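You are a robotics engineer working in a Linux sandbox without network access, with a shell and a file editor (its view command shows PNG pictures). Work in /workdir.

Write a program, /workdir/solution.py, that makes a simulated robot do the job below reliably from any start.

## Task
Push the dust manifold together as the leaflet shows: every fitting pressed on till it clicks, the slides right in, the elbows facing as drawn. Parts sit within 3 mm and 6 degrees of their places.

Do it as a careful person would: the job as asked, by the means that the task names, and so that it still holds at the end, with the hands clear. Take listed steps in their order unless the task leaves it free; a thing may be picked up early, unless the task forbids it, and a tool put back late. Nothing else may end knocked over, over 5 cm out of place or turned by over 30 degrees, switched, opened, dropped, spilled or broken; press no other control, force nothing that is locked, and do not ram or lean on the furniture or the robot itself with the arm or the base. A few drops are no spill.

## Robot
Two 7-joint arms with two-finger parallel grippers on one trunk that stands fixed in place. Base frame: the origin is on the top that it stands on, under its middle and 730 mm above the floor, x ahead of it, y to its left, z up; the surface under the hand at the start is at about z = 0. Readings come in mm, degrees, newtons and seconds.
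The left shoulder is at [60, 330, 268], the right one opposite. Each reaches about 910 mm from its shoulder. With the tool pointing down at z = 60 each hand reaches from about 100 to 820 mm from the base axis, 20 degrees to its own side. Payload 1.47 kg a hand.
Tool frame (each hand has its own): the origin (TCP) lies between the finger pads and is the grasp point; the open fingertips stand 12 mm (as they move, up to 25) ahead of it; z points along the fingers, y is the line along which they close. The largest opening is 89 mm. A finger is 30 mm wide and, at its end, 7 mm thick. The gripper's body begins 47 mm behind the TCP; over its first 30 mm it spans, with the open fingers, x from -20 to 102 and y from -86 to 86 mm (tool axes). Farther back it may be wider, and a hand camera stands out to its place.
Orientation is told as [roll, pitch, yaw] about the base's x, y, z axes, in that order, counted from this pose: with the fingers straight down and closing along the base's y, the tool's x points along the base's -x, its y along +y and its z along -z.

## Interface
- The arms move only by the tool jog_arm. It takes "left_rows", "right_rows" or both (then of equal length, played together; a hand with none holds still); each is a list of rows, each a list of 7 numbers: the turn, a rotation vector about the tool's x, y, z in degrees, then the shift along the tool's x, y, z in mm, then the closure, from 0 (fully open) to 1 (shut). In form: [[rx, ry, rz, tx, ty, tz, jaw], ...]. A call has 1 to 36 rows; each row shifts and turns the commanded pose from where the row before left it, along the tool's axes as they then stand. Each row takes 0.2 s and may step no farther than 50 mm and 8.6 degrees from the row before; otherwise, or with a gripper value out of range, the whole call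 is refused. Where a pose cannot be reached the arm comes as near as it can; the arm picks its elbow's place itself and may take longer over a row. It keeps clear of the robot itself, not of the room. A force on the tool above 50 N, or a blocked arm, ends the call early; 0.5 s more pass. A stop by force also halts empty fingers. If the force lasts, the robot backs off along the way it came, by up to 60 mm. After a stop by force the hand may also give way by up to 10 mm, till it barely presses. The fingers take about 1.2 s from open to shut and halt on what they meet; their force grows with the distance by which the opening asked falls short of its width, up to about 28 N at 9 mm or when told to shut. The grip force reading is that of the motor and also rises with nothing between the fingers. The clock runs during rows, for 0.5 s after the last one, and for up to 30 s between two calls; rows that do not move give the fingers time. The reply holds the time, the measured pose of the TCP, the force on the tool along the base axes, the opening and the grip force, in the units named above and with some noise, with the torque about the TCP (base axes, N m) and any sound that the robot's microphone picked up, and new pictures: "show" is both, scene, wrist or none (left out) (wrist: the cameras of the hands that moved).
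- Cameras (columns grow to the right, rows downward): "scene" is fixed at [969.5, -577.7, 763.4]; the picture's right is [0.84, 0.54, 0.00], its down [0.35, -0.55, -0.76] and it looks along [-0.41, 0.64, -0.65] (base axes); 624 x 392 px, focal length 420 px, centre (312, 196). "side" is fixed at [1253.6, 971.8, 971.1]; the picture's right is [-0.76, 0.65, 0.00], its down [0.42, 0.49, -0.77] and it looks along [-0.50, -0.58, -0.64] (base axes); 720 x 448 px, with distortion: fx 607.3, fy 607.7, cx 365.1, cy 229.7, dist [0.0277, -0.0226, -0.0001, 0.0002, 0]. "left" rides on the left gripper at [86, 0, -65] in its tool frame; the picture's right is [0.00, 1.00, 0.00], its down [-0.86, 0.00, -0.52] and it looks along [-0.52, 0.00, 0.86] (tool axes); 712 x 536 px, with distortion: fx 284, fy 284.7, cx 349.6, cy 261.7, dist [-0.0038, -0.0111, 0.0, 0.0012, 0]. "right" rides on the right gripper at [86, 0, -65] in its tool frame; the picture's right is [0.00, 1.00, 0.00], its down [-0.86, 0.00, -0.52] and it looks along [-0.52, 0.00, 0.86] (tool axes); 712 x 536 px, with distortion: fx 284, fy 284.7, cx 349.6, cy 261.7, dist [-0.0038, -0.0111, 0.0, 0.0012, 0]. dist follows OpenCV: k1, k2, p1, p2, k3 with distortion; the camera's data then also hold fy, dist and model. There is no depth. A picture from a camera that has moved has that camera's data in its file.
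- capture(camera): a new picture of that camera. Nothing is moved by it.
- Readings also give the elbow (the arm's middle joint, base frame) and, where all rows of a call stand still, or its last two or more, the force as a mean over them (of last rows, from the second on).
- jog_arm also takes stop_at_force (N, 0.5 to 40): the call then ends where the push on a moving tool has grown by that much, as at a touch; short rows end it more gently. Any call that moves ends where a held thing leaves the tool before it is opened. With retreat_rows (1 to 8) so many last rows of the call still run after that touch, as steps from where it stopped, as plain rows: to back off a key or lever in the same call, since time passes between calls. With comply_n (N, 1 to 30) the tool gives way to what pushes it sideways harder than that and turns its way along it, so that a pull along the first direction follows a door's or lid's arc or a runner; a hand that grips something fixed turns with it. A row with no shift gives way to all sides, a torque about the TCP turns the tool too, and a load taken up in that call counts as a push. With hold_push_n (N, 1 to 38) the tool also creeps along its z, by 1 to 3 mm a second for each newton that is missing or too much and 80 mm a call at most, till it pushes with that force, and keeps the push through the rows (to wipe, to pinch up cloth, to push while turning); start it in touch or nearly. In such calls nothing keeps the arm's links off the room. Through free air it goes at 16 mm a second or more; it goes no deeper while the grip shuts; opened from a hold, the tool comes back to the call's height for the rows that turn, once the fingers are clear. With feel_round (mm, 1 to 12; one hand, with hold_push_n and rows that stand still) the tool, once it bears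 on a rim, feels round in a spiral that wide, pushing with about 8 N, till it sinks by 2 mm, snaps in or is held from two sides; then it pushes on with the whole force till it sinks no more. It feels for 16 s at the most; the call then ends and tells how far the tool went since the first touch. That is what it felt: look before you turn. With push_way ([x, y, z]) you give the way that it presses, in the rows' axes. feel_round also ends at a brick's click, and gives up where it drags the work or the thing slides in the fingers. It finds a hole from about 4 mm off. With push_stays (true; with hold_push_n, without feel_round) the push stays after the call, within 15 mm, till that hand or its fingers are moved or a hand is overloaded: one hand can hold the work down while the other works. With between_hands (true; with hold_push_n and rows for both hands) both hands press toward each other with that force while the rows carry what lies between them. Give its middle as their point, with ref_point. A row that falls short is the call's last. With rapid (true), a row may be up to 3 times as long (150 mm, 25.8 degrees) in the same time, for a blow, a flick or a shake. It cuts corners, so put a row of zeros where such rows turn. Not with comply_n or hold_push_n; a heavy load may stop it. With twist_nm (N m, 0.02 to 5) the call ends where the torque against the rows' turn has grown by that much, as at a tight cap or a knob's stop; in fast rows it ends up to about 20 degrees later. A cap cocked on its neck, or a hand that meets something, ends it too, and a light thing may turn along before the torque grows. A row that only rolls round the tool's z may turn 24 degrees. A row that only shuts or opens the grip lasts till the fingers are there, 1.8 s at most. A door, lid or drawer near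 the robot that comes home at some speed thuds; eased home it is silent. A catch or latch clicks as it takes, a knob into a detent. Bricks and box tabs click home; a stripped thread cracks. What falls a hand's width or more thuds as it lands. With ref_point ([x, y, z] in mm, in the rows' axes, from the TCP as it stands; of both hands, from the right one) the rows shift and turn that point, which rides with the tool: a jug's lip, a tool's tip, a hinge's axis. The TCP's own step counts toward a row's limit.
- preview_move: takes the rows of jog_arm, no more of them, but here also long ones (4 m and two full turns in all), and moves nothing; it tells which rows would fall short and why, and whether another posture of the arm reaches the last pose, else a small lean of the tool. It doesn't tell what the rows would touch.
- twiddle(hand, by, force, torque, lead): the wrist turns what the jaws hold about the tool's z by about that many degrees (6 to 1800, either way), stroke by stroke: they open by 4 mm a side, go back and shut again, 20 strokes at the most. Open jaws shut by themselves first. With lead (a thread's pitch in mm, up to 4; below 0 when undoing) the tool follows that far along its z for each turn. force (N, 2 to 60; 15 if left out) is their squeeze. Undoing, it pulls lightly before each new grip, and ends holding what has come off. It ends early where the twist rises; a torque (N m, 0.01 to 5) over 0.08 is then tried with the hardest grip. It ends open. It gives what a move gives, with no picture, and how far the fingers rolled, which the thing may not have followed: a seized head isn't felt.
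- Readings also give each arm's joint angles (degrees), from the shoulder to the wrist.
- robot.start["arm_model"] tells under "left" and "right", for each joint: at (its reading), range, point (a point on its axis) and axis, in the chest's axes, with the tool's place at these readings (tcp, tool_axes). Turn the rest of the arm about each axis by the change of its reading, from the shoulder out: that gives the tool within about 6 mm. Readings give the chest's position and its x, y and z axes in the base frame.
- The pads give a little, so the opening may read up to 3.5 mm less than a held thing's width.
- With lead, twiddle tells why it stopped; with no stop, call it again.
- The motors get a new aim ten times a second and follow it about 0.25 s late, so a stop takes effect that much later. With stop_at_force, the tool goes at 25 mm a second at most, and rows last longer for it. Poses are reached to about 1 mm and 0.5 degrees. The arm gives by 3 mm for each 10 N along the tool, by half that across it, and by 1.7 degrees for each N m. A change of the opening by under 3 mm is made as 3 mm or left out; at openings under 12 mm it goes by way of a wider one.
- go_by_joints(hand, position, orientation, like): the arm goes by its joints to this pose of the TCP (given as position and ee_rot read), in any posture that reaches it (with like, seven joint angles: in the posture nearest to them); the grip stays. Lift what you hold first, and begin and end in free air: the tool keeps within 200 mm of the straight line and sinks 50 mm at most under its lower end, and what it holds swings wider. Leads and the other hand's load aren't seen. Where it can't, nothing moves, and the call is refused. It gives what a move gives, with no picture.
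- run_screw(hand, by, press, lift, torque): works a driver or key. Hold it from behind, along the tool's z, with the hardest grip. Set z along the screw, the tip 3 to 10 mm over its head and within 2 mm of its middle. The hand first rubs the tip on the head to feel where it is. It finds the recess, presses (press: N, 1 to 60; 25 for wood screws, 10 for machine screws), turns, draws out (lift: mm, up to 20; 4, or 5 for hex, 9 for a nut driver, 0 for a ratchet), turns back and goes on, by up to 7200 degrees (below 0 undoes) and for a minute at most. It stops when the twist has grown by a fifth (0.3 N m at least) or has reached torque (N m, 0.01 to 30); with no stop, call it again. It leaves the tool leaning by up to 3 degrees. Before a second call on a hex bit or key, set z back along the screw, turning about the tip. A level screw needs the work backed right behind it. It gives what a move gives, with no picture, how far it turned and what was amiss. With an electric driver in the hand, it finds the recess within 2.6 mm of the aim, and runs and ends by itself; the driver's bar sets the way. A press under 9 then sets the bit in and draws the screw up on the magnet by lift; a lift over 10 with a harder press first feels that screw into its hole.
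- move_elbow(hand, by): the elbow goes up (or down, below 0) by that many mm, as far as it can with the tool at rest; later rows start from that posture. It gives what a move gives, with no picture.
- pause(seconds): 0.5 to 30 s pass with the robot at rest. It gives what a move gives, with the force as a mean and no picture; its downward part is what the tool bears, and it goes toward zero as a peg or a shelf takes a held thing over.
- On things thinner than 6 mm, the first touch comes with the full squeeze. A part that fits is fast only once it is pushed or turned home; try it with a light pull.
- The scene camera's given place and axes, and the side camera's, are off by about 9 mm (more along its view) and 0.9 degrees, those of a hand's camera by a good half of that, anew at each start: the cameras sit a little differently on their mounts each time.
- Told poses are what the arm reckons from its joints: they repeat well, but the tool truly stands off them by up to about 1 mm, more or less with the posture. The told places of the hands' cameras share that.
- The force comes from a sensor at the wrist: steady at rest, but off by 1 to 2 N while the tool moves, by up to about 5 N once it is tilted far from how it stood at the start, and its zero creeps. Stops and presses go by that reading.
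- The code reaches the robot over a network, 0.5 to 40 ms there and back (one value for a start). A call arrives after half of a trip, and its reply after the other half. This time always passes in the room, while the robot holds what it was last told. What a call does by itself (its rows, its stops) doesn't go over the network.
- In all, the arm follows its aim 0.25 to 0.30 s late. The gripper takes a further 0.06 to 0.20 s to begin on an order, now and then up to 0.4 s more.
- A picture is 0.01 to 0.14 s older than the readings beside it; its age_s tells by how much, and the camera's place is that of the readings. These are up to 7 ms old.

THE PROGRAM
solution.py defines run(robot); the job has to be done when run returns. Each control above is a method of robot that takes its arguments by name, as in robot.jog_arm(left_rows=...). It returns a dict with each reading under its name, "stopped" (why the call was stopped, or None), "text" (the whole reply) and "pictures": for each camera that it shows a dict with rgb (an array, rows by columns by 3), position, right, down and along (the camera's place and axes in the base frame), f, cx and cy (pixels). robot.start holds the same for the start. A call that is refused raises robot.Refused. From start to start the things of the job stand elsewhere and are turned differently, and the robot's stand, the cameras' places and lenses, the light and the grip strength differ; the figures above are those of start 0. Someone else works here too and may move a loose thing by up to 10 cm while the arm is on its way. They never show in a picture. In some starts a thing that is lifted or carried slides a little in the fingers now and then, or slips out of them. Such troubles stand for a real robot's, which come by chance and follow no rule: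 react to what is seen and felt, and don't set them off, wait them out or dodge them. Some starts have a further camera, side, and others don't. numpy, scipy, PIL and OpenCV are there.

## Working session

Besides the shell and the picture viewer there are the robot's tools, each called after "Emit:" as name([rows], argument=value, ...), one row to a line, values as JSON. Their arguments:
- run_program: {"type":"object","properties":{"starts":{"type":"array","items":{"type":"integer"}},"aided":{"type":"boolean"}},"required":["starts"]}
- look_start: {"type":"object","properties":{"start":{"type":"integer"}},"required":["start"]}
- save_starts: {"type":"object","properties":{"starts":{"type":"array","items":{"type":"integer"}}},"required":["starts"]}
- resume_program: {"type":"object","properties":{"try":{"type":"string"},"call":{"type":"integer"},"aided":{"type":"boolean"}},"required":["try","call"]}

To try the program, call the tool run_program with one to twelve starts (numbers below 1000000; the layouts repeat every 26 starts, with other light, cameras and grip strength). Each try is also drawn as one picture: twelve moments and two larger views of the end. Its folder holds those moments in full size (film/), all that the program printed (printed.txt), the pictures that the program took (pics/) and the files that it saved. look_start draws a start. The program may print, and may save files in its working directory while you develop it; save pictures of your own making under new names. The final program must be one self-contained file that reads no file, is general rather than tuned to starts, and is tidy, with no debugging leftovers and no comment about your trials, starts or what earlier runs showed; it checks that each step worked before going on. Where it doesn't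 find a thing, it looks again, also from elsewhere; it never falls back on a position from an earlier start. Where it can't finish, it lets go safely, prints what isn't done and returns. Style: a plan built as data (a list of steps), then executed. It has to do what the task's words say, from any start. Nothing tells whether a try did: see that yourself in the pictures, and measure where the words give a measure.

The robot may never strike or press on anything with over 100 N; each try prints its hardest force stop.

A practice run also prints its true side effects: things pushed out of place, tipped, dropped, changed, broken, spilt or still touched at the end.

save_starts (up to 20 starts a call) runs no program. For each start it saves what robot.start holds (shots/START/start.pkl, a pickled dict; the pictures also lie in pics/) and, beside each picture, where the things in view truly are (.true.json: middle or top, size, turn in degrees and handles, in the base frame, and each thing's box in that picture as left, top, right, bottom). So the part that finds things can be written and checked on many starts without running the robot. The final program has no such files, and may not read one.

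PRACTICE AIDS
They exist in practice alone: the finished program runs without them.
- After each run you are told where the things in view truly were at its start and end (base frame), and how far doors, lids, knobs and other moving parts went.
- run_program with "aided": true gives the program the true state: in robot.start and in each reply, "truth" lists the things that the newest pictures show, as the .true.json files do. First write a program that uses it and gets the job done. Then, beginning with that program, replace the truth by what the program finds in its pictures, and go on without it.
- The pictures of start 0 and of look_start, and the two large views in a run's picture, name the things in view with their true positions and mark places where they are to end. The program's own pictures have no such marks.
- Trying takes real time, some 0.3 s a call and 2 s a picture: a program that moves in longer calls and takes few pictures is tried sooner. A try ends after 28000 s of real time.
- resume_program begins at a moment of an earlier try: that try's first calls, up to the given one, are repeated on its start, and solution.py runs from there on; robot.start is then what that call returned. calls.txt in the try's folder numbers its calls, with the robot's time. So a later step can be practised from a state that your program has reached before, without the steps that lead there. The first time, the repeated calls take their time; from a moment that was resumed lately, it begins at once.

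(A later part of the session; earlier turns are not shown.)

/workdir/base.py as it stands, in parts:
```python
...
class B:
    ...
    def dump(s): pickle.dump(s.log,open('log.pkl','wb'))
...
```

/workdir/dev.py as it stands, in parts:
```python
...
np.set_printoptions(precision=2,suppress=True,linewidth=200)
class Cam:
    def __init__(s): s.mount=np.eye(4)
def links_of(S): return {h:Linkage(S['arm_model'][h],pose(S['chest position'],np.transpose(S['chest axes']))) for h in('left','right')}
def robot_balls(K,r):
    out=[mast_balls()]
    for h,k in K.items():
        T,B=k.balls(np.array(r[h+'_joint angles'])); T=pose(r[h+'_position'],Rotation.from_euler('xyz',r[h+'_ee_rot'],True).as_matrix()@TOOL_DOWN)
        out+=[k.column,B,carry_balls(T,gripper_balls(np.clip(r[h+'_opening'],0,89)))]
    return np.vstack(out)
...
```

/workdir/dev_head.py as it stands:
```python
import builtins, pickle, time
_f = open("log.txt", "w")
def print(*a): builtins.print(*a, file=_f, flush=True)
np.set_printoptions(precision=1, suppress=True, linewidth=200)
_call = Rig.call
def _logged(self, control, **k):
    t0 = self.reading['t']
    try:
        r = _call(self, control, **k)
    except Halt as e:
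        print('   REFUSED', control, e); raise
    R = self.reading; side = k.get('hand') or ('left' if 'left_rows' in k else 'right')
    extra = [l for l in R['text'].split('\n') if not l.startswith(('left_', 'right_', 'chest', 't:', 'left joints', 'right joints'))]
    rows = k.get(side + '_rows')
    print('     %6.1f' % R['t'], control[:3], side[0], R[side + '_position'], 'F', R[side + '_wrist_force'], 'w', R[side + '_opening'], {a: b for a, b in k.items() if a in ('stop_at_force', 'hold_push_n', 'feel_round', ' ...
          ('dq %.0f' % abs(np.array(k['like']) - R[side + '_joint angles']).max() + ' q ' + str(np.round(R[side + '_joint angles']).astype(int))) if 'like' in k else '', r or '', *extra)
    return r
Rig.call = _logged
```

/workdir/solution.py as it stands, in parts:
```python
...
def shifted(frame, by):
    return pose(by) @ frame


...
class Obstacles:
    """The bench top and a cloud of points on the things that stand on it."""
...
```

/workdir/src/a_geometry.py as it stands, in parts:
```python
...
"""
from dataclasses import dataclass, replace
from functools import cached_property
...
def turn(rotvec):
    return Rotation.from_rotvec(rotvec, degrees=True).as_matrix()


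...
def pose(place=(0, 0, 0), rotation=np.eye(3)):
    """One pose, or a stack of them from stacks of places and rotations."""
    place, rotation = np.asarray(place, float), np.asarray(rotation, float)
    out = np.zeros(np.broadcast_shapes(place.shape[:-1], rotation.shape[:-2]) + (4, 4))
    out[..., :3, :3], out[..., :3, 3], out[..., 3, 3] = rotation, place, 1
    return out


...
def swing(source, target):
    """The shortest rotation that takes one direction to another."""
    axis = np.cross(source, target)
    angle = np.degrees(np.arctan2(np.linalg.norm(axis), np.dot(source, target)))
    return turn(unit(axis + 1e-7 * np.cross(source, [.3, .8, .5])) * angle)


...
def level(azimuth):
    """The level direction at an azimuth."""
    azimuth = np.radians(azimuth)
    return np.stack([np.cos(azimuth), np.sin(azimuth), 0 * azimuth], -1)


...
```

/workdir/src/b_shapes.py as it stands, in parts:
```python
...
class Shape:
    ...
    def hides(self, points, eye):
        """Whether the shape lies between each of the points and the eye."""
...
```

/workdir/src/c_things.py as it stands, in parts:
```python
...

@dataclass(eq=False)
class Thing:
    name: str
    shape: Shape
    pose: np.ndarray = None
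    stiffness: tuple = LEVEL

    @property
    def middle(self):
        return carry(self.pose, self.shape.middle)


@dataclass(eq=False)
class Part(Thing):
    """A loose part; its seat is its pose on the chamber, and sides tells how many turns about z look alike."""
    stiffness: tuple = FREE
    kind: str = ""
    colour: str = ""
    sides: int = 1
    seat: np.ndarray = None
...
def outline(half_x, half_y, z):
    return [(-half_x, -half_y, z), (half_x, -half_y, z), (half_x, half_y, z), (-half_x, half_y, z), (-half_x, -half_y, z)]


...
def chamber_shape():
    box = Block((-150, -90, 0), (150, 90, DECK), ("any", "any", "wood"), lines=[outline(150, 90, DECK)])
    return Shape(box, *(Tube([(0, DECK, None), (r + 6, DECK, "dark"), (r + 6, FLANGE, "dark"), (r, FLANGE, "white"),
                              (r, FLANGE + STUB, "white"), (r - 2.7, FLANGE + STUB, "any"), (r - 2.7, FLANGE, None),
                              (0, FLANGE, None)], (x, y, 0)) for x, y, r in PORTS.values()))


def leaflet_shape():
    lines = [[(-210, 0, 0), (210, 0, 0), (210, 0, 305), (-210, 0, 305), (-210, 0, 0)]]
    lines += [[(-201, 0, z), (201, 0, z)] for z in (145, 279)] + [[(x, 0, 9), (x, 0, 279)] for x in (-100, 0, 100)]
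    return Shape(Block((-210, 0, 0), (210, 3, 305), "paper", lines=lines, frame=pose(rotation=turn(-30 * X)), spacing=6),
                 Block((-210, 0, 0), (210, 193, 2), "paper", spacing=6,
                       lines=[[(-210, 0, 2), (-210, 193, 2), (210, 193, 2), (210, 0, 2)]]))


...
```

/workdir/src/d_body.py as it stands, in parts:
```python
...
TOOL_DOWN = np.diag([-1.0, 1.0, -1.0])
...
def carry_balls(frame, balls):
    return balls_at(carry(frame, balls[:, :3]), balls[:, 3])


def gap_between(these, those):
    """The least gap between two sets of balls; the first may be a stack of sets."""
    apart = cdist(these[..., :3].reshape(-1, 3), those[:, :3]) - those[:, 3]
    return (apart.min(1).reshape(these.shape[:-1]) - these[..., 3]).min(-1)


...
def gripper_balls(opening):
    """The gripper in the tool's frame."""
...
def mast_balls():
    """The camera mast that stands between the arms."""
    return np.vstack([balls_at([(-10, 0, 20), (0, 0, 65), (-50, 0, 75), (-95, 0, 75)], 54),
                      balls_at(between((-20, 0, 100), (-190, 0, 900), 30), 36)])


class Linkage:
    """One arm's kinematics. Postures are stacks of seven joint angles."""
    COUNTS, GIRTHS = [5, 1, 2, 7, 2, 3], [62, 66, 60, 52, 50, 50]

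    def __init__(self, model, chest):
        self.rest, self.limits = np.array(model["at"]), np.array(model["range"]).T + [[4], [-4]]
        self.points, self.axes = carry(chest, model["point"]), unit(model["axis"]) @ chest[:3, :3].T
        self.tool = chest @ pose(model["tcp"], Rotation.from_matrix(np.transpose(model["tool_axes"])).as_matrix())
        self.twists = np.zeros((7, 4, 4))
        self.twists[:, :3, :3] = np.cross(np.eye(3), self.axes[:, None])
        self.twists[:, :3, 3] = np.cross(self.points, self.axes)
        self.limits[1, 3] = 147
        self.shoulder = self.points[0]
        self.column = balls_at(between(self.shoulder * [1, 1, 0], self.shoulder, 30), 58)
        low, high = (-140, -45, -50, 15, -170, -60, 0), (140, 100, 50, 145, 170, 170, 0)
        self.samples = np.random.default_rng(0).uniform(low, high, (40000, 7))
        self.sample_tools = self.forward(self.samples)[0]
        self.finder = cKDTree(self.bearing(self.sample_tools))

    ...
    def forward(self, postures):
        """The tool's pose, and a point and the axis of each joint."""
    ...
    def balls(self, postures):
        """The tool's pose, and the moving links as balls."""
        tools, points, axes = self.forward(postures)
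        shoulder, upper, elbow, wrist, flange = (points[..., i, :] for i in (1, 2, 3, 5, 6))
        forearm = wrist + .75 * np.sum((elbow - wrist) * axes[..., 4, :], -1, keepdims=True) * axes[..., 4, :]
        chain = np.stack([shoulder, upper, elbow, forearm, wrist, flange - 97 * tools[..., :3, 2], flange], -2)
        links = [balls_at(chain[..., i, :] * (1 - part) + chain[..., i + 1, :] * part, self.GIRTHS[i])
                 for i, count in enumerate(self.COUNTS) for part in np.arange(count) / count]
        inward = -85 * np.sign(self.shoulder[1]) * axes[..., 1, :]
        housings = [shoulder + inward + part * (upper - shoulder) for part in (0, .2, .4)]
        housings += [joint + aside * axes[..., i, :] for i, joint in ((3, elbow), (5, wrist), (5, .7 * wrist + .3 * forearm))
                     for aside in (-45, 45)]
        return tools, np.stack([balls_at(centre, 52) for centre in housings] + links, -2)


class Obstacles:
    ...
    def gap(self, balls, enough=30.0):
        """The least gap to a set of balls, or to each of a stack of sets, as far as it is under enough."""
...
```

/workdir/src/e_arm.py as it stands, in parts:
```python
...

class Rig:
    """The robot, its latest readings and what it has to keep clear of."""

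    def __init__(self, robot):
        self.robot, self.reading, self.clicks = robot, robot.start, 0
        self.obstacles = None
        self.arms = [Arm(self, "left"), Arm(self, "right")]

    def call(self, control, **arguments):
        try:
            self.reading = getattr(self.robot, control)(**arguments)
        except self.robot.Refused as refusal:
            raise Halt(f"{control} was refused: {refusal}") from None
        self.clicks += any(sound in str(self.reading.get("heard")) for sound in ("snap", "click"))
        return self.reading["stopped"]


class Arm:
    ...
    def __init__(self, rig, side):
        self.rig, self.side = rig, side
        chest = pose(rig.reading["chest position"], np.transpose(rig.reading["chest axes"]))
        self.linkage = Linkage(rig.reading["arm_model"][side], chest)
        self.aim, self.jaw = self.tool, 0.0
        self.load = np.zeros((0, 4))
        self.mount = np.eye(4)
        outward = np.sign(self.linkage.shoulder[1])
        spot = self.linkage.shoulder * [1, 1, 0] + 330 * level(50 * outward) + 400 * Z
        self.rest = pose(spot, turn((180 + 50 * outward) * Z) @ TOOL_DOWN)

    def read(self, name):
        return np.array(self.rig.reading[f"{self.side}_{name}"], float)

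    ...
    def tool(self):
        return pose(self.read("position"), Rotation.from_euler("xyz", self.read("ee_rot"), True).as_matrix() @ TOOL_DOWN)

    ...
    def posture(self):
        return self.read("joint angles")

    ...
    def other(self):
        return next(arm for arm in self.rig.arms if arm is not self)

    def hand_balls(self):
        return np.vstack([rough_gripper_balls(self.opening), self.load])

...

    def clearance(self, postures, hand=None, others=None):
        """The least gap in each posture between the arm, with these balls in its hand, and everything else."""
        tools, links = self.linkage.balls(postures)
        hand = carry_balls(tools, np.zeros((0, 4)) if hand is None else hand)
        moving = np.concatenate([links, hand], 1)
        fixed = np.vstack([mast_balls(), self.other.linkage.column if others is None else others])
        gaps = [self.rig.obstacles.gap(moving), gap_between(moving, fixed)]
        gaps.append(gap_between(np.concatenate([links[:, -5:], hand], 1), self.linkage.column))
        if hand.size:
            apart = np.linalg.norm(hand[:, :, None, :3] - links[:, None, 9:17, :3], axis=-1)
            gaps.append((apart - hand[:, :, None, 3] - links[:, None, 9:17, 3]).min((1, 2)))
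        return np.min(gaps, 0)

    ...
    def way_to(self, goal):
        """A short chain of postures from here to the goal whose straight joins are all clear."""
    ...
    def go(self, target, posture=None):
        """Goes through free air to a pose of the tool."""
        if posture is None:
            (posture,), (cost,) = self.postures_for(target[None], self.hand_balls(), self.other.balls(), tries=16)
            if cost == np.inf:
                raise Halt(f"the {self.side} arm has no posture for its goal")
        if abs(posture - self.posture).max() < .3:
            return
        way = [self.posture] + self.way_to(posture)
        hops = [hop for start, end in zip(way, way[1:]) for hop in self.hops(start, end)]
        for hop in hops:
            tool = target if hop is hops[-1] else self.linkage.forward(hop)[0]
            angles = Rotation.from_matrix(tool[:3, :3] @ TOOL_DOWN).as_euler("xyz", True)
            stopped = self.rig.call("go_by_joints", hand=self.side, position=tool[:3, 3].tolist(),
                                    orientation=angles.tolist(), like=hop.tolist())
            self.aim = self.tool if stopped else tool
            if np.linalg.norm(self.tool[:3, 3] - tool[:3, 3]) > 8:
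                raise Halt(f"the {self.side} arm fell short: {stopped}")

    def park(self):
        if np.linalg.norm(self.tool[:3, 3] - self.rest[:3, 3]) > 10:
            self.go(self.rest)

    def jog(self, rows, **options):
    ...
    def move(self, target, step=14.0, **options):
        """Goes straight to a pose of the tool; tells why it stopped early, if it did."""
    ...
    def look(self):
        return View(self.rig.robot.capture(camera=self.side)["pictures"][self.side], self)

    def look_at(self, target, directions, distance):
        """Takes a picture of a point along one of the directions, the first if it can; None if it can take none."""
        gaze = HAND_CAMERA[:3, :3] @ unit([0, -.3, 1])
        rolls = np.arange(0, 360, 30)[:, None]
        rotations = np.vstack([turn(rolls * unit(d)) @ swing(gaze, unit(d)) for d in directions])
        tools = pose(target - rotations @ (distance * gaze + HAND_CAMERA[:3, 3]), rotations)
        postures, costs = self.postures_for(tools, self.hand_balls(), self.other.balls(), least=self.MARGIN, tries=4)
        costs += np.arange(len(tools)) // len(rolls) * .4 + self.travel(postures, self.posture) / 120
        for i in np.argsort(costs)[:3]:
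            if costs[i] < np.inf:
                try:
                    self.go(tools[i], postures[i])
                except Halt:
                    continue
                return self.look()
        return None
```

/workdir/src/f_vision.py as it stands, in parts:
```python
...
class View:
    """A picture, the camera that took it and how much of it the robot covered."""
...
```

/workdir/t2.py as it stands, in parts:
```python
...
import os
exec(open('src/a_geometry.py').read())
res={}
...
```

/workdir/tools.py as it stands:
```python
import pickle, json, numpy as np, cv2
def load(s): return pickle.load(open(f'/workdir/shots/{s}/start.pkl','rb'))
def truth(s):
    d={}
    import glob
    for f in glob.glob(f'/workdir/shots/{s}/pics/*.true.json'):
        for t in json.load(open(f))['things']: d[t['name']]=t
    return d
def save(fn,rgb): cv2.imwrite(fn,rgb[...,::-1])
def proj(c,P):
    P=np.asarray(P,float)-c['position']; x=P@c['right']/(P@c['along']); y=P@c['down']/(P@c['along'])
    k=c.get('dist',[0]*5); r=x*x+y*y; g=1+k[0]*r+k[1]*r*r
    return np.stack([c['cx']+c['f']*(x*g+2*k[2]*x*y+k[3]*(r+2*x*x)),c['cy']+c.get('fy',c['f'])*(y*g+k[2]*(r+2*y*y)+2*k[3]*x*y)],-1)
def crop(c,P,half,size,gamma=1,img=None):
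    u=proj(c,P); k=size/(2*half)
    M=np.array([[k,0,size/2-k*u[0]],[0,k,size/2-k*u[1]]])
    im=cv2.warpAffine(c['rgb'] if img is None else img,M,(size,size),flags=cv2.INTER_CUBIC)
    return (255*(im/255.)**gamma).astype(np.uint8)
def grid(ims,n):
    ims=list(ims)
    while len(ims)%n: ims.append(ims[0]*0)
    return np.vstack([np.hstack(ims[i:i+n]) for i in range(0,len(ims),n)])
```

View /workdir/v/a.png

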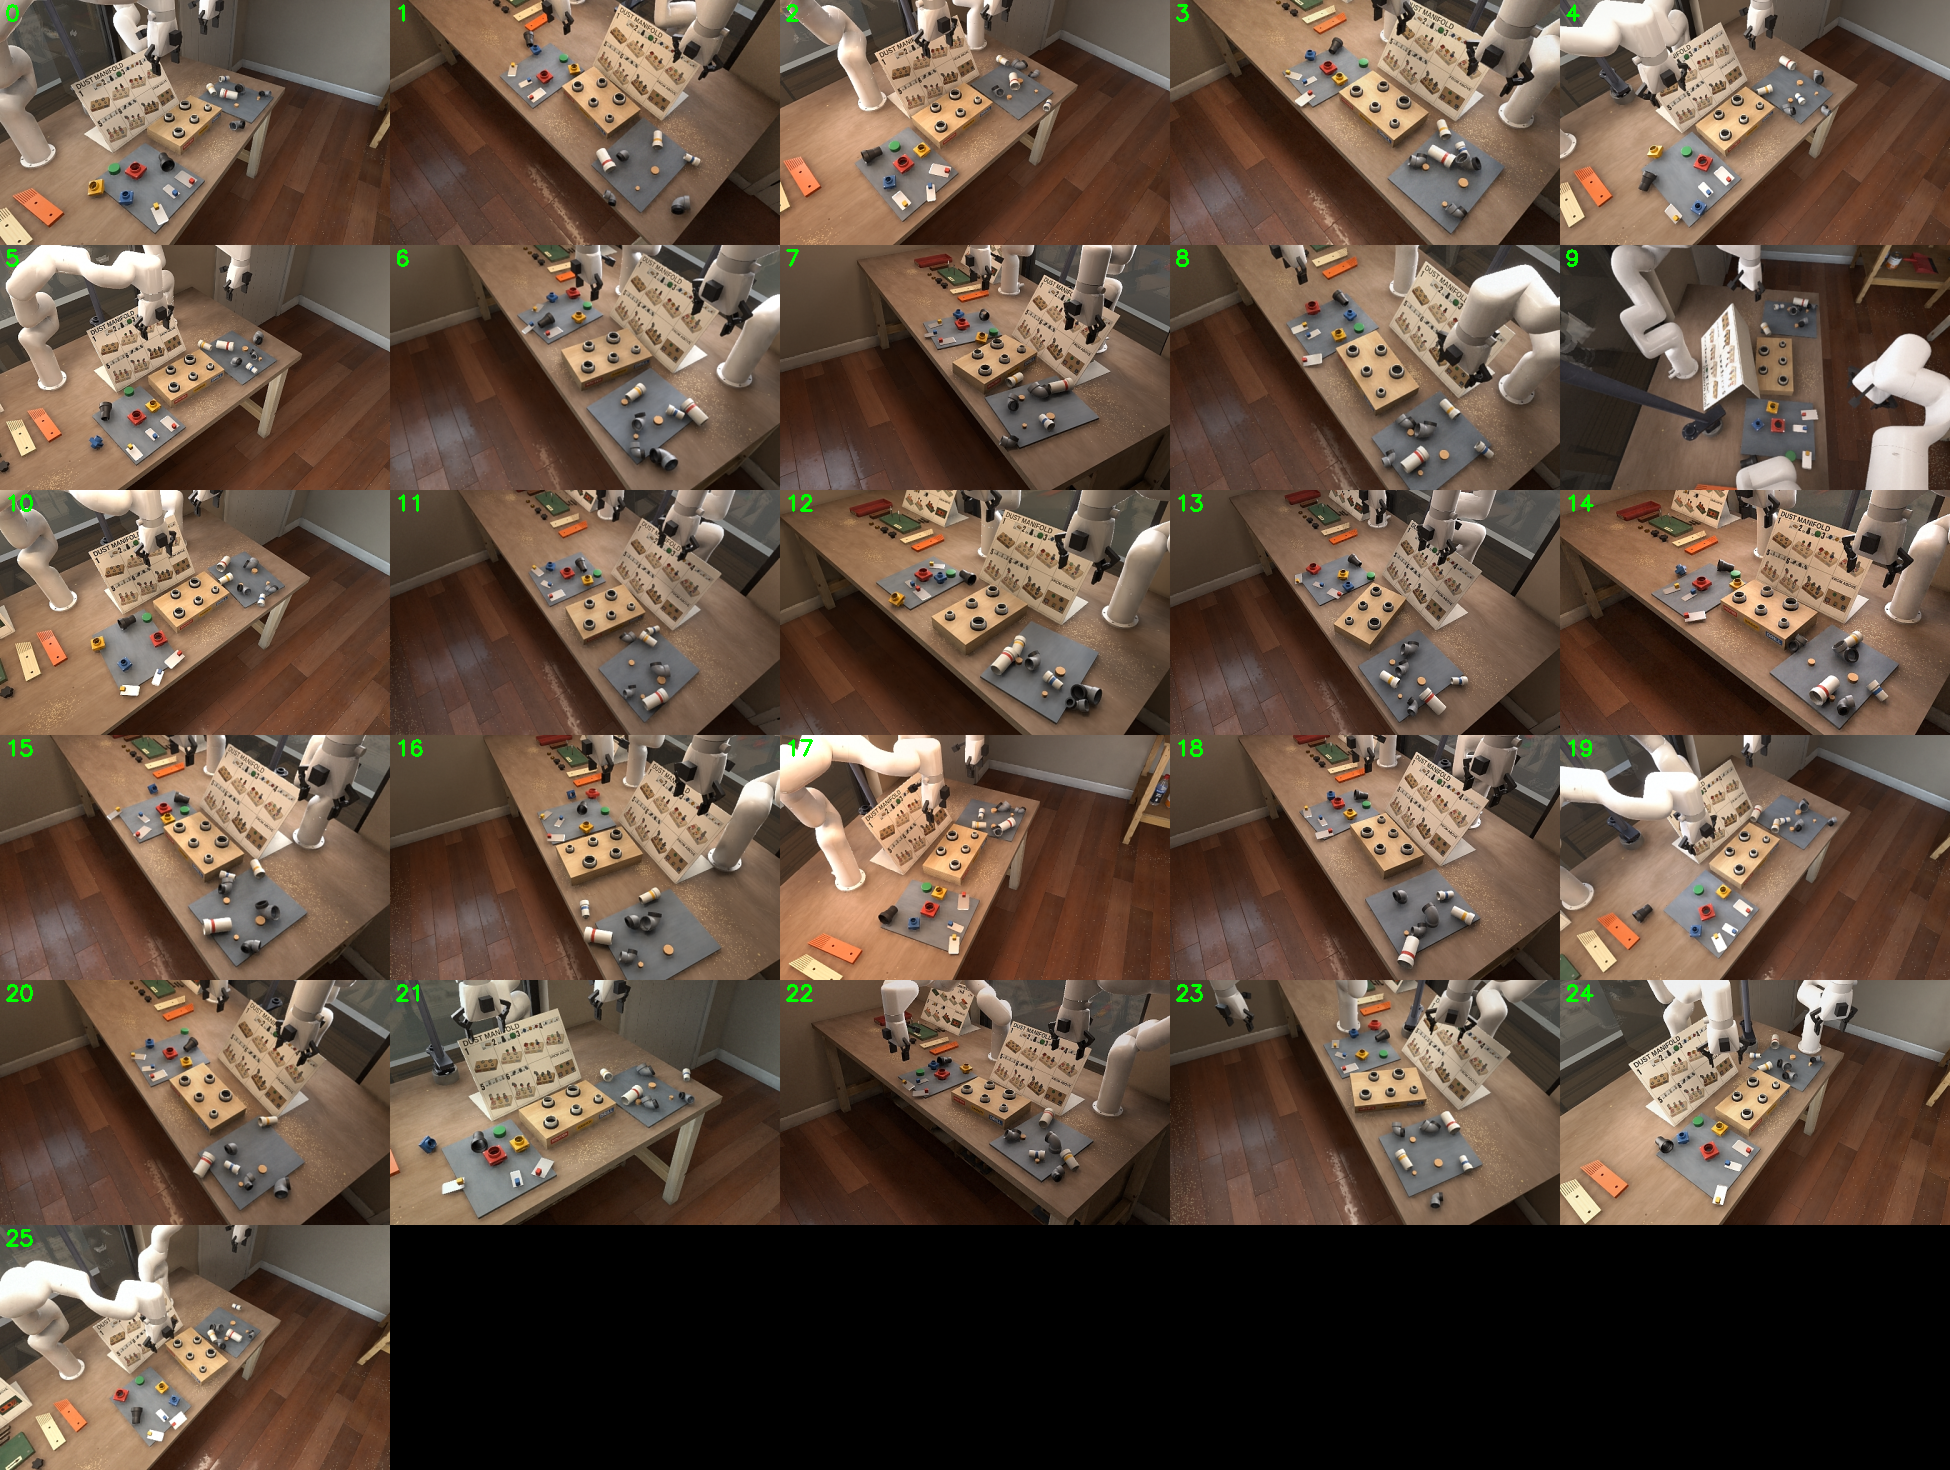

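```bash
cd /workdir && python3 - <<'E'
import re
p='src/e_arm.py'; s=open(p).read()
s=s.replace('''class Rig:
    """The robot, its latest readings and what it has to keep clear of."""

    def __init__(self, robot):
        self.robot, self.reading, self.clicks = robot, robot.start, 0
        self.obstacles = None
        self.arms = [Arm(self, "left"), Arm(self, "right")]
''','''@dataclass(eq=False)
class Camera:
    """A camera and how it sits compared with what is told of it."""
    name: str
    mount: np.ndarray


class Rig:
    """The robot, its latest readings and what it has to keep clear of."""

    def __init__(self, robot):
        self.robot, self.reading, self.clicks = robot, robot.start, 0
        self.obstacles = None
        self.arms = [Arm(self, "left"), Arm(self, "right")]

    def look(self, camera):
        picture = self.robot.capture(camera=camera.name)["pictures"][camera.name]
        return View(picture, camera, np.vstack([mast_balls()] + [arm.outline() for arm in self.arms]))
''')
s=s.replace('''        self.mount = np.eye(4)
        outward = np.sign(self.linkage.shoulder[1])
        spot = self.linkage.shoulder * [1, 1, 0] + 330 * level(50 * outward) + 400 * Z
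        self.rest = pose(spot, turn((180 + 50 * outward) * Z) @ TOOL_DOWN)
''','''        self.camera = Camera(side, np.eye(4))
        self.parked = False
''')
s=s.replace('''    def clearance(self, postures, hand=None''','''    def outline(self):
        """The arm as it stands, in balls fine enough to tell what it hides."""
        links = self.linkage.balls(self.posture)[1]
        return np.vstack([self.linkage.column, links, carry_balls(self.tool, gripper_balls(self.opening))])

    def clearance(self, postures, hand=None''')
s=s.replace('''        gaps = [self.rig.obstacles.gap(moving), gap_between(moving, fixed)]
''','''        gaps = [4 * self.rig.obstacles.gap(moving[:, :3]), self.rig.obstacles.gap(moving[:, 3:]), gap_between(moving, fixed)]
''')
s=s.replace('''        way = [self.posture] + self.way_to(posture)
''','''        way = [self.posture] + self.way_to(posture)
        self.parked = False
''')
s=s.replace('''    def park(self):
        if np.linalg.norm(self.tool[:3, 3] - self.rest[:3, 3]) > 10:
            self.go(self.rest)
''','''    def go_to_posture(self, posture):
        self.go(self.linkage.forward(posture)[0], posture)

    def park(self):
        """Folds the arm away, as far to its own side as it can swing."""
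        swings = np.sign(self.linkage.shoulder[1]) * np.arange(60, -61, -10)
        rests = np.array([(swing, -25, 0, 62, 0, 87, self.posture[6]) for swing in swings], float)
        sweeps = np.linspace(self.posture, rests, 20).reshape(-1, 7)
        shoulders = self.rig.obstacles.gap(self.linkage.balls(sweeps)[1][:, :3]).reshape(20, -1)
        free = (self.clearance(rests, self.hand_balls(), self.other.balls()) > self.MARGIN)
        for rest in rests[free & (shoulders.min(0) >= np.minimum(shoulders[0], 8))]:
            if not self.parked:
                with suppress(Halt):
                    self.go_to_posture(rest)
                    self.parked = True
''')
s=s.replace('''        return View(self.rig.robot.capture(camera=self.side)["pictures"][self.side], self)
''','''        return self.rig.look(self.camera)

    def look_round(self):
        """Pictures all round from where the hand is, with only its wrist turning."""
        views = []
        for roll in sorted((-120, 0, 120), reverse=bool(self.posture[6] > 0)):
            with suppress(Halt):
                self.go_to_posture(np.append(self.posture[:6], roll))
                views.append(self.look())
        return views
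''')
s=s.replace('''            if costs[i] < np.inf:
                try:
                    self.go(tools[i], postures[i])
                except Halt:
                    continue
                return self.look()
''','''            if costs[i] < np.inf:
                with suppress(Halt):
                    self.go(tools[i], postures[i])
                    return self.look()
''')
open(p,'w').write(s)
p='src/a_geometry.py'; s=open(p).read()
s=s.replace('from dataclasses import','from contextlib import suppress\nfrom dataclasses import')
open(p,'w').write(s)
p='src/d_body.py'; s=open(p).read()
s=s.replace('[62, 66, 60, 52, 50, 50]','[55, 66, 60, 52, 50, 50]').replace('inward = -85 *','inward = -81 *')
s=s.replace('low, high = (-140, -45, -50, 15, -170, -60, 0), (140, 100, 50, 145, 170, 170, 0)','low, high = (-140, -45, -80, 15, -170, -60, 0), (140, 100, 80, 145, 170, 170, 0)')
open(p,'w').write(s)
s=open('tools.py').read().replace('def grid(ims,n)','def sheet(ims,n)'); open('tools.py','w').write(s)
s=open('dev.py').read().replace('''class Cam:
    def __init__(s): s.mount=np.eye(4)
''','''def Cam(n='x'): return Camera(n,np.eye(4))
'''); open('dev.py','w').write(s)
E
export OMP_NUM_THREADS=1 OPENBLAS_NUM_THREADS=1; python3 -c "
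from dev import *
S=load(0); K=links_of(S)
for q in ([50,-25,0,62,0,87,0],[50,-35,0,55,0,90,0],[50,-30,0,65,0,95,0]):
    T,B=K['left'].balls(np.array(q,float)); print(T[:3,3],T[:3,2],K['left'].forward(np.array(q,float))[1][3])
for s in sorted(map(int,os.listdir('shots'))):
    S=load(s); print(s,np.round(S['left_position']).astype(int),np.round(S['right_position']).astype(int),end=' | ')
"

```

```text
[262.46  88.53 800.89] [ 0.53 -0.64 -0.56] [ 10.98 388.27 555.74]
[173.81 194.17 873.45] [ 0.6  -0.72 -0.34] [-20.4  425.66 538.13]
[233.37 123.19 772.58] [ 0.49 -0.59 -0.64] [ -4.96 407.26 548.  ]
0 [384 416 347] [463  13 365] | 1 [355 534 351] [461  24 265] | 2 [362 152 326] [ 365 -141  351] | 3 [371 277 361] [388 -56 364] | 4 [440 477 299] [461  46 342] | 5 [434 460 320] [463  -7 370] | 6 [342 312 370] [ 450 -106  263] | 7 [372 517 264] [462  28 270] | 8 [391 248 333] [ 550 -330  333] | 9 [449 277 314] [ 434 -330  314] | 10 [345 308 362] [390  35 291] | 11 [346 366 355] [387  62 346] | 12 [375 272 317] [381 -90 365] | 13 [367 390 333] [387  60 334] | 14 [399 294 319] [ 378 -103  340] | 15 [320 455 365] [463  10 351] | 16 [342 312 368] [462   4 332] | 17 [403 228 313] [380 -92 300] | 18 [348 537 368] [460  54 276] | 19 [386 488 370] [456  80 275] | 20 [356 454 335] [385  69 311] | 21 [453 487 338] [384  77 355] | 22 [372 277 356] [ 665 -330  216] | 23 [355 165 321] [ 470 -643  216] | 24 [393 245 332] [ 438 -148  280] | 25 [276 799 267] [462  -8 274] | 26 [465 424 296] [462  18 329] | 35 [403 228 300] [ 434 -331  300] | 49 [392 244 350] [ 550 -330  216] | 50 [382 261 310] [ 376 -110  346] | 61 [415 262 333] [ 550 -330  216] | 75 [401 231 328] [ 379 -572  327] | 76 [404 225 278] [ 449 -112  280] | 1000 [396 239 271] [459 -55 353] | 2001 [277 798 336] [461 -40 274] | 3002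 [378 266 322] [384 -79 352] | 
```

```bash
cd /workdir && export OMP_NUM_THREADS=1 OPENBLAS_NUM_THREADS=1; python3 -c "
from dev import *
S=load(0); K=links_of(S)
for h in K:
  for q in ([-50,-28,0,120,0,88,0],[-50,-32,0,125,0,87,0],[0,-32,0,118,0,94,0]):
    T,B=K[h].balls(np.array(q,float)); print(h,T[:3,3],T[:3,2],T[:3,0],K[h].forward(np.array(q,float))[1][3])
"

```

```text
left [272.02 582.47 370.1 ] [ 0. -0. -1.] [ 0.64  0.77 -0.  ] [  1.41 260.03 551.35]
left [260.16 568.33 357.02] [ 0. -0. -1.] [ 0.64  0.77 -0.  ] [-11.15 245.06 544.3 ]
left [361.48 329.83 398.76] [-0. -0. -1.] [ 1.  0. -0.] [-50.72 329.87 544.3 ]
right [ 272.02 -582.78  370.08] [ 0. -0. -1.] [ 0.64 -0.77  0.  ] [   1.39 -260.15  551.41]
right [ 260.15 -568.64  356.99] [ 0. -0. -1.] [ 0.64 -0.77  0.  ] [ -11.17 -245.17  544.36]
right [ 361.56 -330.1   398.73] [ 0. -0. -1.] [ 1. -0.  0.] [ -50.81 -330.03  544.36]
```

```bash
cd /workdir && python3 - <<'E'
p='src/e_arm.py'; s=open(p).read()
s=s.replace('''        swings = np.sign(self.linkage.shoulder[1]) * np.arange(60, -61, -10)
        rests = np.array([(swing, -25, 0, 62, 0, 87, self.posture[6]) for swing in swings], float)
''','''        rests = np.array([(inward, -30, 0, 118, 0, 92, self.posture[6]) for inward in range(-60, 61, 10)], float)
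''').replace("free = (self.clearance(rests, self.hand_balls(), self.other.balls()) > self.MARGIN)","free = self.clearance(rests, self.hand_balls(), self.other.balls()) > self.MARGIN")
open(p,'w').write(s)
E
cat > src/h_bench.py <<'E'


class Bench:
    """What stands where, as far as the cameras have shown it."""

    def __init__(self, rig):
        self.rig = rig
        self.chamber = Thing("chamber", chamber_shape())
        self.leaflet = Thing("leaflet", leaflet_shape())
        self.boards, self.pegs = [], []
E
cat > e7.py <<'E'
LOG=[]; TRUTH={}; TAG=['round']
def _look(rig,cam):
    r=rig.robot.capture(camera=cam.name)
    for t in r.get('truth',[]): TRUTH[t['name']]=t
    LOG.append(dict(pic=r['pictures'][cam.name],side=cam.name,tag=TAG[0],reading={k:v for k,v in rig.reading.items() if k not in('pictures','arm_model','truth')}))
    return View(r['pictures'][cam.name], cam, np.vstack([mast_balls()] + [arm.outline() for arm in rig.arms]))
Rig.look=_look
def run(robot):
  try: go(robot)
  finally: pickle.dump(({k:v for k,v in robot.start.items() if k!='pictures'},LOG,TRUTH),open('log.pkl','wb'))
def go(robot):
    t0=time.time(); rig=Rig(robot)
    for t in robot.start.get('truth',[]): TRUTH[t['name']]=t
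    rig.obstacles=Obstacles(np.zeros((1,3)))
    for a in rig.arms:
        up=350-a.tool[2,3]
        if up>0: a.move(shifted(a.aim,up*Z),30)
    for a in rig.arms: a.look_round()
    rig.look(Camera('scene',np.eye(4)))
    print('real',time.time()-t0)
E
cat src/*.py dev_head.py e7.py > solution.py
```

```text
(no output)
```

Emit:
run_program(starts=[7,9,22,23,25,11], aided=true)

```text
start 7: the program ran to its end; ended at 18 s after 15 calls; force stops 0; side effects: none; picture: runs/012_start7/film.png
truly, at the start (base frame, mm): dust manifold chamber middle [514.0, 253.0, 39.0], turned -166.0 degrees; red gate slide middle [607.0, -8.0, 20.0], turned 83.0 degrees; yellow gate slide middle [595.0, -165.0, 20.0], turned -86.0 degrees; blue gate slide middle [650.0, -92.0, 20.0], turned -104.0 degrees; red blast gate middle [493.0, -79.0, 31.0], turned 83.0 degrees; large riser pipe middle [388.0, 497.0, 31.0], turned -66.0 degrees; large pipe elbow middle [472.0, 482.0, 29.0], turned 0.0 degrees; yellow blast gate middle [470.0, 65.0, 27.0], turned -40.0 degrees; medium riser pipe middle [501.0, 371.0, 18.0], turned -62.0 degrees; medium pipe elbow middle [588.0, 480.0, 26.0], turned -32.0 degrees; blue blast gate middle [463.0, -176.0, 31.0], turned -71.0 degrees; small riser pipe middle [539.0, 606.0, 23.0], turned -22.0 degrees; small pipe elbow middle [687.0, 612.0, 16.0], turned -154.0 degrees; green blanking cap middle [390.0, 37.0, 19.0], turned -101.0 degrees; vacuum hose adaptor middle [353.0, -115.0, 31.0], turned -117.0 degrees; blast gate board middle [498.0, -80.0, 5.0], turned 83.0 degrees
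truly, at the end (base frame, mm): dust manifold chamber middle [514.0, 253.0, 39.0], turned -166.0 degrees; red gate slide middle [607.0, -8.0, 20.0], turned 83.0 degrees; yellow gate slide middle [595.0, -165.0, 20.0], turned -86.0 degrees; blue gate slide middle [650.0, -92.0, 20.0], turned -104.0 degrees; red blast gate middle [493.0, -79.0, 31.0], turned 83.0 degrees; large riser pipe middle [388.0, 497.0, 31.0], turned -66.0 degrees; large pipe elbow middle [472.0, 482.0, 29.0], turned 0.0 degrees; yellow blast gate middle [470.0, 65.0, 27.0], turned -40.0 degrees; medium riser pipe middle [501.0, 371.0, 18.0], turned -62.0 degrees; medium pipe elbow middle [588.0, 480.0, 26.0], turned -32.0 degrees; blue blast gate middle [463.0, -176.0, 31.0], turned -71.0 degrees; small riser pipe middle [539.0, 606.0, 23.0], turned -22.0 degrees; small pipe elbow middle [687.0, 612.0, 16.0], turned -154.0 degrees; green blanking cap middle [390.0, 37.0, 19.0], turned -101.0 degrees; vacuum hose adaptor middle [353.0, -115.0, 31.0], turned -117.0 degrees; blast gate board middle [498.0, -80.0, 5.0], turned 83.0 degrees

start 9: the program ran to its end; ended at 17 s after 15 calls; force stops 0; side effects: none; picture: runs/012_start9/film.png
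truly, at the start (base frame, mm): dust manifold chamber middle [409.0, 51.0, 39.0], turned 48.0 degrees; red gate slide middle [370.0, -241.0, 20.0], turned -126.0 degrees; yellow gate slide middle [223.0, -367.0, 20.0], turned 133.0 degrees; blue gate slide middle [291.0, -256.0, 20.0], turned 46.0 degrees; red blast gate middle [221.0, -189.0, 31.0], turned 46.0 degrees; large riser pipe middle [823.0, 277.0, 30.0], turned 34.0 degrees; large pipe elbow middle [753.0, 249.0, 29.0], turned 152.0 degrees; yellow blast gate middle [257.0, -113.0, 31.0], turned -144.0 degrees; medium riser pipe middle [530.0, 249.0, 26.0], turned -33.0 degrees; medium pipe elbow middle [724.0, 159.0, 26.0], turned 96.0 degrees; blue blast gate middle [156.0, -131.0, 31.0], turned -180.0 degrees; small riser pipe middle [702.0, 334.0, 24.0], turned -103.0 degrees; small pipe elbow middle [857.0, 214.0, 23.0], turned 178.0 degrees; green blanking cap middle [179.0, -314.0, 19.0], turned 39.0 degrees; vacuum hose adaptor middle [32.0, -227.0, 23.0], turned -118.0 degrees; manifold leaflet middle [206.0, 208.0, 99.0], turned 59.0 degrees
truly, at the end (base frame, mm): dust manifold chamber middle [409.0, 51.0, 39.0], turned 48.0 degrees; red gate slide middle [370.0, -241.0, 20.0], turned -126.0 degrees; yellow gate slide middle [223.0, -367.0, 20.0], turned 133.0 degrees; blue gate slide middle [291.0, -256.0, 20.0], turned 46.0 degrees; red blast gate middle [221.0, -189.0, 31.0], turned 46.0 degrees; large riser pipe middle [823.0, 277.0, 30.0], turned 34.0 degrees; large pipe elbow middle [753.0, 249.0, 29.0], turned 152.0 degrees; yellow blast gate middle [257.0, -113.0, 31.0], turned -144.0 degrees; medium riser pipe middle [530.0, 249.0, 26.0], turned -33.0 degrees; medium pipe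 elbow middle [724.0, 159.0, 26.0], turned 96.0 degrees; blue blast gate middle [156.0, -131.0, 31.0], turned -180.0 degrees; small riser pipe middle [702.0, 334.0, 24.0], turned -103.0 degrees; small pipe elbow middle [857.0, 214.0, 23.0], turned 178.0 degrees; green blanking cap middle [179.0, -314.0, 19.0], turned 39.0 degrees; vacuum hose adaptor middle [32.0, -227.0, 23.0], turned -118.0 degrees; manifold leaflet middle [206.0, 208.0, 99.0], turned 59.0 degrees

start 22: the program ran to its end; ended at 17 s after 14 calls; force stops 0; side effects: none; picture: runs/012_start22/film.png
truly, at the start (base frame, mm): dust manifold chamber middle [427.0, -20.0, 39.0], turned 96.0 degrees; red gate slide middle [605.0, -295.0, 20.0], turned -122.0 degrees; yellow gate slide middle [612.0, -393.0, 17.0], turned -1.0 degrees; blue gate slide middle [539.0, -378.0, 20.0], turned 88.0 degrees; red blast gate middle [443.0, -344.0, 31.0], turned -75.0 degrees; large riser pipe middle [345.0, 221.0, 31.0], turned 107.0 degrees; large pipe elbow middle [450.0, 339.0, 41.0], turned 90.0 degrees; yellow blast gate middle [316.0, -312.0, 31.0], turned 172.0 degrees; medium riser pipe middle [466.0, 420.0, 23.0], turned 23.0 degrees; medium pipe elbow middle [523.0, 202.0, 27.0], turned 79.0 degrees; blue blast gate middle [418.0, -449.0, 31.0], turned 13.0 degrees; small riser pipe middle [532.0, 327.0, 24.0], turned 11.0 degrees; small pipe elbow middle [545.0, 426.0, 14.0], turned 67.0 degrees; green blanking cap middle [503.0, -446.0, 19.0], turned 70.0 degrees; vacuum hose adaptor middle [345.0, -450.0, 31.0], turned 177.0 degrees; blast gate board middle [447.0, -375.0, 5.0], turned 88.0 degrees
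truly, at the end (base frame, mm): dust manifold chamber middle [427.0, -20.0, 39.0], turned 96.0 degrees; red gate slide middle [605.0, -295.0, 20.0], turned -122.0 degrees; yellow gate slide middle [612.0, -393.0, 17.0], turned -1.0 degrees; blue gate slide middle [539.0, -378.0, 20.0], turned 88.0 degrees; red blast gate middle [443.0, -344.0, 31.0], turned -75.0 degrees; large riser pipe middle [345.0, 221.0, 31.0], turned 107.0 degrees; large pipe elbow middle [450.0, 339.0, 41.0], turned 90.0 degrees; yellow blast gate middle [316.0, -312.0, 31.0], turned 172.0 degrees; medium riser pipe middle [466.0, 420.0, 23.0], turned 23.0 degrees; medium pipe elbow middle [523.0, 202.0, 27.0], turned 79.0 degrees; blue blast gate middle [418.0, -449.0, 31.0], turned 13.0 degrees; small riser pipe middle [532.0, 327.0, 24.0], turned 11.0 degrees; small pipe elbow middle [545.0, 426.0, 14.0], turned 67.0 degrees; green blanking cap middle [503.0, -446.0, 19.0], turned 70.0 degrees; vacuum hose adaptor middle [345.0, -450.0, 31.0], turned 177.0 degrees; pipe fitting board middle [450.0, 285.0, 11.0], turned 90.0 degrees

start 23: the program ran to its end; ended at 18 s after 15 calls; force stops 0; side effects: none; picture: runs/012_start23/film.png
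truly, at the start (base frame, mm): dust manifold chamber middle [436.0, -2.0, 39.0], turned 118.0 degrees; red gate slide middle [360.0, -204.0, 20.0], turned 45.0 degrees; yellow gate slide middle [228.0, -334.0, 20.0], turned 111.0 degrees; blue gate slide middle [295.0, -278.0, 20.0], turned 175.0 degrees; red blast gate middle [33.0, -191.0, 27.0], turned -5.0 degrees; large riser pipe middle [511.0, 283.0, 31.0], turned 130.0 degrees; large pipe elbow middle [563.0, 214.0, 29.0], turned -21.0 degrees; yellow blast gate middle [273.0, -175.0, 31.0], turned 75.0 degrees; medium riser pipe middle [728.0, 152.0, 27.0], turned -33.0 degrees; medium pipe elbow middle [614.0, 98.0, 26.0], turned -33.0 degrees; blue blast gate middle [140.0, -270.0, 31.0], turned 43.0 degrees; small riser pipe middle [664.0, 366.0, 24.0], turned 134.0 degrees; small pipe elbow middle [823.0, 292.0, 14.0], turned 105.0 degrees; green blanking cap middle [221.0, -83.0, 19.0], turned 18.0 degrees; vacuum hose adaptor middle [112.0, -126.0, 31.0], turned -39.0 degrees; manifold leaflet middle [209.0, 212.0, 133.0], turned 50.0 degrees
truly, at the end (base frame, mm): dust manifold chamber middle [436.0, -2.0, 39.0], turned 118.0 degrees; red gate slide middle [360.0, -204.0, 20.0], turned 45.0 degrees; yellow gate slide middle [228.0, -334.0, 20.0], turned 111.0 degrees; blue gate slide middle [295.0, -278.0, 20.0], turned 175.0 degrees; red blast gate middle [33.0, -191.0, 27.0], turned -5.0 degrees; large riser pipe middle [511.0, 283.0, 31.0], turned 130.0 degrees; large pipe elbow middle [563.0, 214.0, 29.0], turned -21.0 degrees; yellow blast gate middle [273.0, -175.0, 31.0], turned 75.0 degrees; medium riser pipe middle [728.0, 152.0, 27.0], turned -33.0 degrees; medium pipe elbow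 middle [614.0, 98.0, 26.0], turned -33.0 degrees; blue blast gate middle [140.0, -270.0, 31.0], turned 43.0 degrees; small riser pipe middle [664.0, 366.0, 24.0], turned 134.0 degrees; small pipe elbow middle [823.0, 292.0, 14.0], turned 105.0 degrees; green blanking cap middle [221.0, -83.0, 19.0], turned 18.0 degrees; vacuum hose adaptor middle [112.0, -126.0, 31.0], turned -39.0 degrees; manifold leaflet middle [209.0, 212.0, 133.0], turned 50.0 degrees

start 25: the program ran to its end; ended at 17 s after 15 calls; force stops 0; side effects: none; picture: runs/012_start25/film.png
truly, at the start (base frame, mm): dust manifold chamber middle [496.0, 156.0, 39.0], turned -8.0 degrees; red gate slide middle [666.0, -149.0, 18.0], turned -6.0 degrees; yellow gate slide middle [637.0, -263.0, 20.0], turned -61.0 degrees; blue gate slide middle [594.0, -183.0, 20.0], turned 87.0 degrees; red blast gate middle [384.0, -249.0, 31.0], turned 120.0 degrees; large riser pipe middle [574.0, 394.0, 31.0], turned -80.0 degrees; large pipe elbow middle [461.0, 374.0, 29.0], turned 64.0 degrees; yellow blast gate middle [502.0, -94.0, 31.0], turned 87.0 degrees; medium riser pipe middle [484.0, 313.0, 26.0], turned -105.0 degrees; medium pipe elbow middle [552.0, 301.0, 27.0], turned -123.0 degrees; blue blast gate middle [592.0, -101.0, 31.0], turned 107.0 degrees; small riser pipe middle [440.0, 605.0, 15.0], turned -72.0 degrees; small pipe elbow middle [642.0, 472.0, 23.0], turned 168.0 degrees; green blanking cap middle [386.0, -139.0, 19.0], turned -28.0 degrees; vacuum hose adaptor middle [516.0, -264.0, 31.0], turned -45.0 degrees; blast gate board middle [502.0, -179.0, 5.0], turned 87.0 degrees
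truly, at the end (base frame, mm): dust manifold chamber middle [496.0, 156.0, 39.0], turned -8.0 degrees; red gate slide middle [666.0, -149.0, 18.0], turned -6.0 degrees; yellow gate slide middle [637.0, -263.0, 20.0], turned -61.0 degrees; blue gate slide middle [594.0, -183.0, 20.0], turned 87.0 degrees; red blast gate middle [384.0, -249.0, 31.0], turned 120.0 degrees; large riser pipe middle [574.0, 394.0, 31.0], turned -80.0 degrees; large pipe elbow middle [461.0, 374.0, 29.0], turned 64.0 degrees; yellow blast gate middle [502.0, -94.0, 31.0], turned 87.0 degrees; medium riser pipe middle [484.0, 313.0, 26.0], turned -105.0 degrees; medium pipe elbow middle [552.0, 301.0, 27.0], turned -123.0 degrees; blue blast gate middle [592.0, -101.0, 31.0], turned 107.0 degrees; small riser pipe middle [440.0, 605.0, 15.0], turned -72.0 degrees; small pipe elbow middle [642.0, 472.0, 23.0], turned 168.0 degrees; green blanking cap middle [386.0, -139.0, 19.0], turned -28.0 degrees; vacuum hose adaptor middle [516.0, -264.0, 31.0], turned -45.0 degrees; manifold leaflet middle [201.0, 60.0, 133.0], turned 93.0 degrees

start 11: the program ran to its end; ended at 16 s after 14 calls; force stops 0; side effects: none; picture: runs/012_start11/film.png
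truly, at the start (base frame, mm): dust manifold chamber middle [541.0, 286.0, 39.0], turned 173.0 degrees; red gate slide middle [661.0, 69.0, 20.0], turned 87.0 degrees; yellow gate slide middle [664.0, -119.0, 20.0], turned 10.0 degrees; blue gate slide middle [668.0, -19.0, 20.0], turned -154.0 degrees; red blast gate middle [553.0, -10.0, 31.0], turned 87.0 degrees; large riser pipe middle [618.0, 687.0, 31.0], turned -89.0 degrees; large pipe elbow middle [525.0, 617.0, 30.0], turned 62.0 degrees; yellow blast gate middle [496.0, 84.0, 31.0], turned 72.0 degrees; medium riser pipe middle [471.0, 491.0, 27.0], turned -173.0 degrees; medium pipe elbow middle [531.0, 436.0, 17.0], turned -132.0 degrees; blue blast gate middle [599.0, -97.0, 31.0], turned 45.0 degrees; small riser pipe middle [420.0, 468.0, 23.0], turned 98.0 degrees; small pipe elbow middle [668.0, 615.0, 23.0], turned -116.0 degrees; green blanking cap middle [423.0, 66.0, 19.0], turned 25.0 degrees; vacuum hose adaptor middle [465.0, -12.0, 31.0], turned 79.0 degrees; manifold leaflet middle [252.0, 298.0, 133.0], turned 92.0 degrees
truly, at the end (base frame, mm): dust manifold chamber middle [541.0, 286.0, 39.0], turned 173.0 degrees; red gate slide middle [661.0, 69.0, 20.0], turned 87.0 degrees; yellow gate slide middle [664.0, -119.0, 20.0], turned 10.0 degrees; blue gate slide middle [668.0, -19.0, 20.0], turned -154.0 degrees; red blast gate middle [553.0, -10.0, 31.0], turned 87.0 degrees; large riser pipe middle [618.0, 687.0, 31.0], turned -89.0 degrees; large pipe elbow middle [525.0, 617.0, 30.0], turned 62.0 degrees; yellow blast gate middle [496.0, 84.0, 31.0], turned 72.0 degrees; medium riser pipe middle [471.0, 491.0, 27.0], turned -173.0 degrees; medium pipe elbow middle [531.0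, 436.0, 17.0], turned -132.0 degrees; blue blast gate middle [599.0, -97.0, 31.0], turned 45.0 degrees; small riser pipe middle [420.0, 468.0, 23.0], turned 98.0 degrees; small pipe elbow middle [668.0, 615.0, 23.0], turned -116.0 degrees; green blanking cap middle [423.0, 66.0, 19.0], turned 25.0 degrees; vacuum hose adaptor middle [465.0, -12.0, 31.0], turned 79.0 degrees; manifold leaflet middle [252.0, 298.0, 133.0], turned 92.0 degrees
```

```bash
cd /workdir && export OMP_NUM_THREADS=1 OPENBLAS_NUM_THREADS=1; cat >> dev.py <<'E'
def loadrun(d):
    S,LOG,T=pickle.load(open(f'/workdir/runs/{d}/log.pkl','rb')); K=links_of(S); C={n:Cam(n) for n in('left','right','scene','side')}
    V=[]
    for e in LOG:
        v=View(e['pic'],C[e['side']],robot_balls(K,e['reading'])); v.tag=e['tag']; v.reading=e['reading']; V.append(v)
    return S,V,T,C
E
python3 -c "
from dev import *
ims=[]
for s in (7,9,22,23,25):
    S,V,T,C=loadrun(f'012_start{s}')
    ims+=[cv2.resize(v.picture['rgb'][:400],(320,180),interpolation=cv2.INTER_AREA) for v in V[:6]]
save('v/a.png',sheet(ims,6))"; tail -3 runs/012_start7/log.txt
```

```text
       14.5 go_ r [461.8, 28.2, 349.2] F [-0.1, 0.1, -0.1] w 88.8  dq 3 q [36 13  7 81 -2 86 -1] 
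       17.6 go_ r [461.9, 28.3, 348.5] F [0.3, 0.2, -0.1] w 88.8  dq 4 q [ 39  13   3  81  -1  86 120] 
real 15.97606110572815
```

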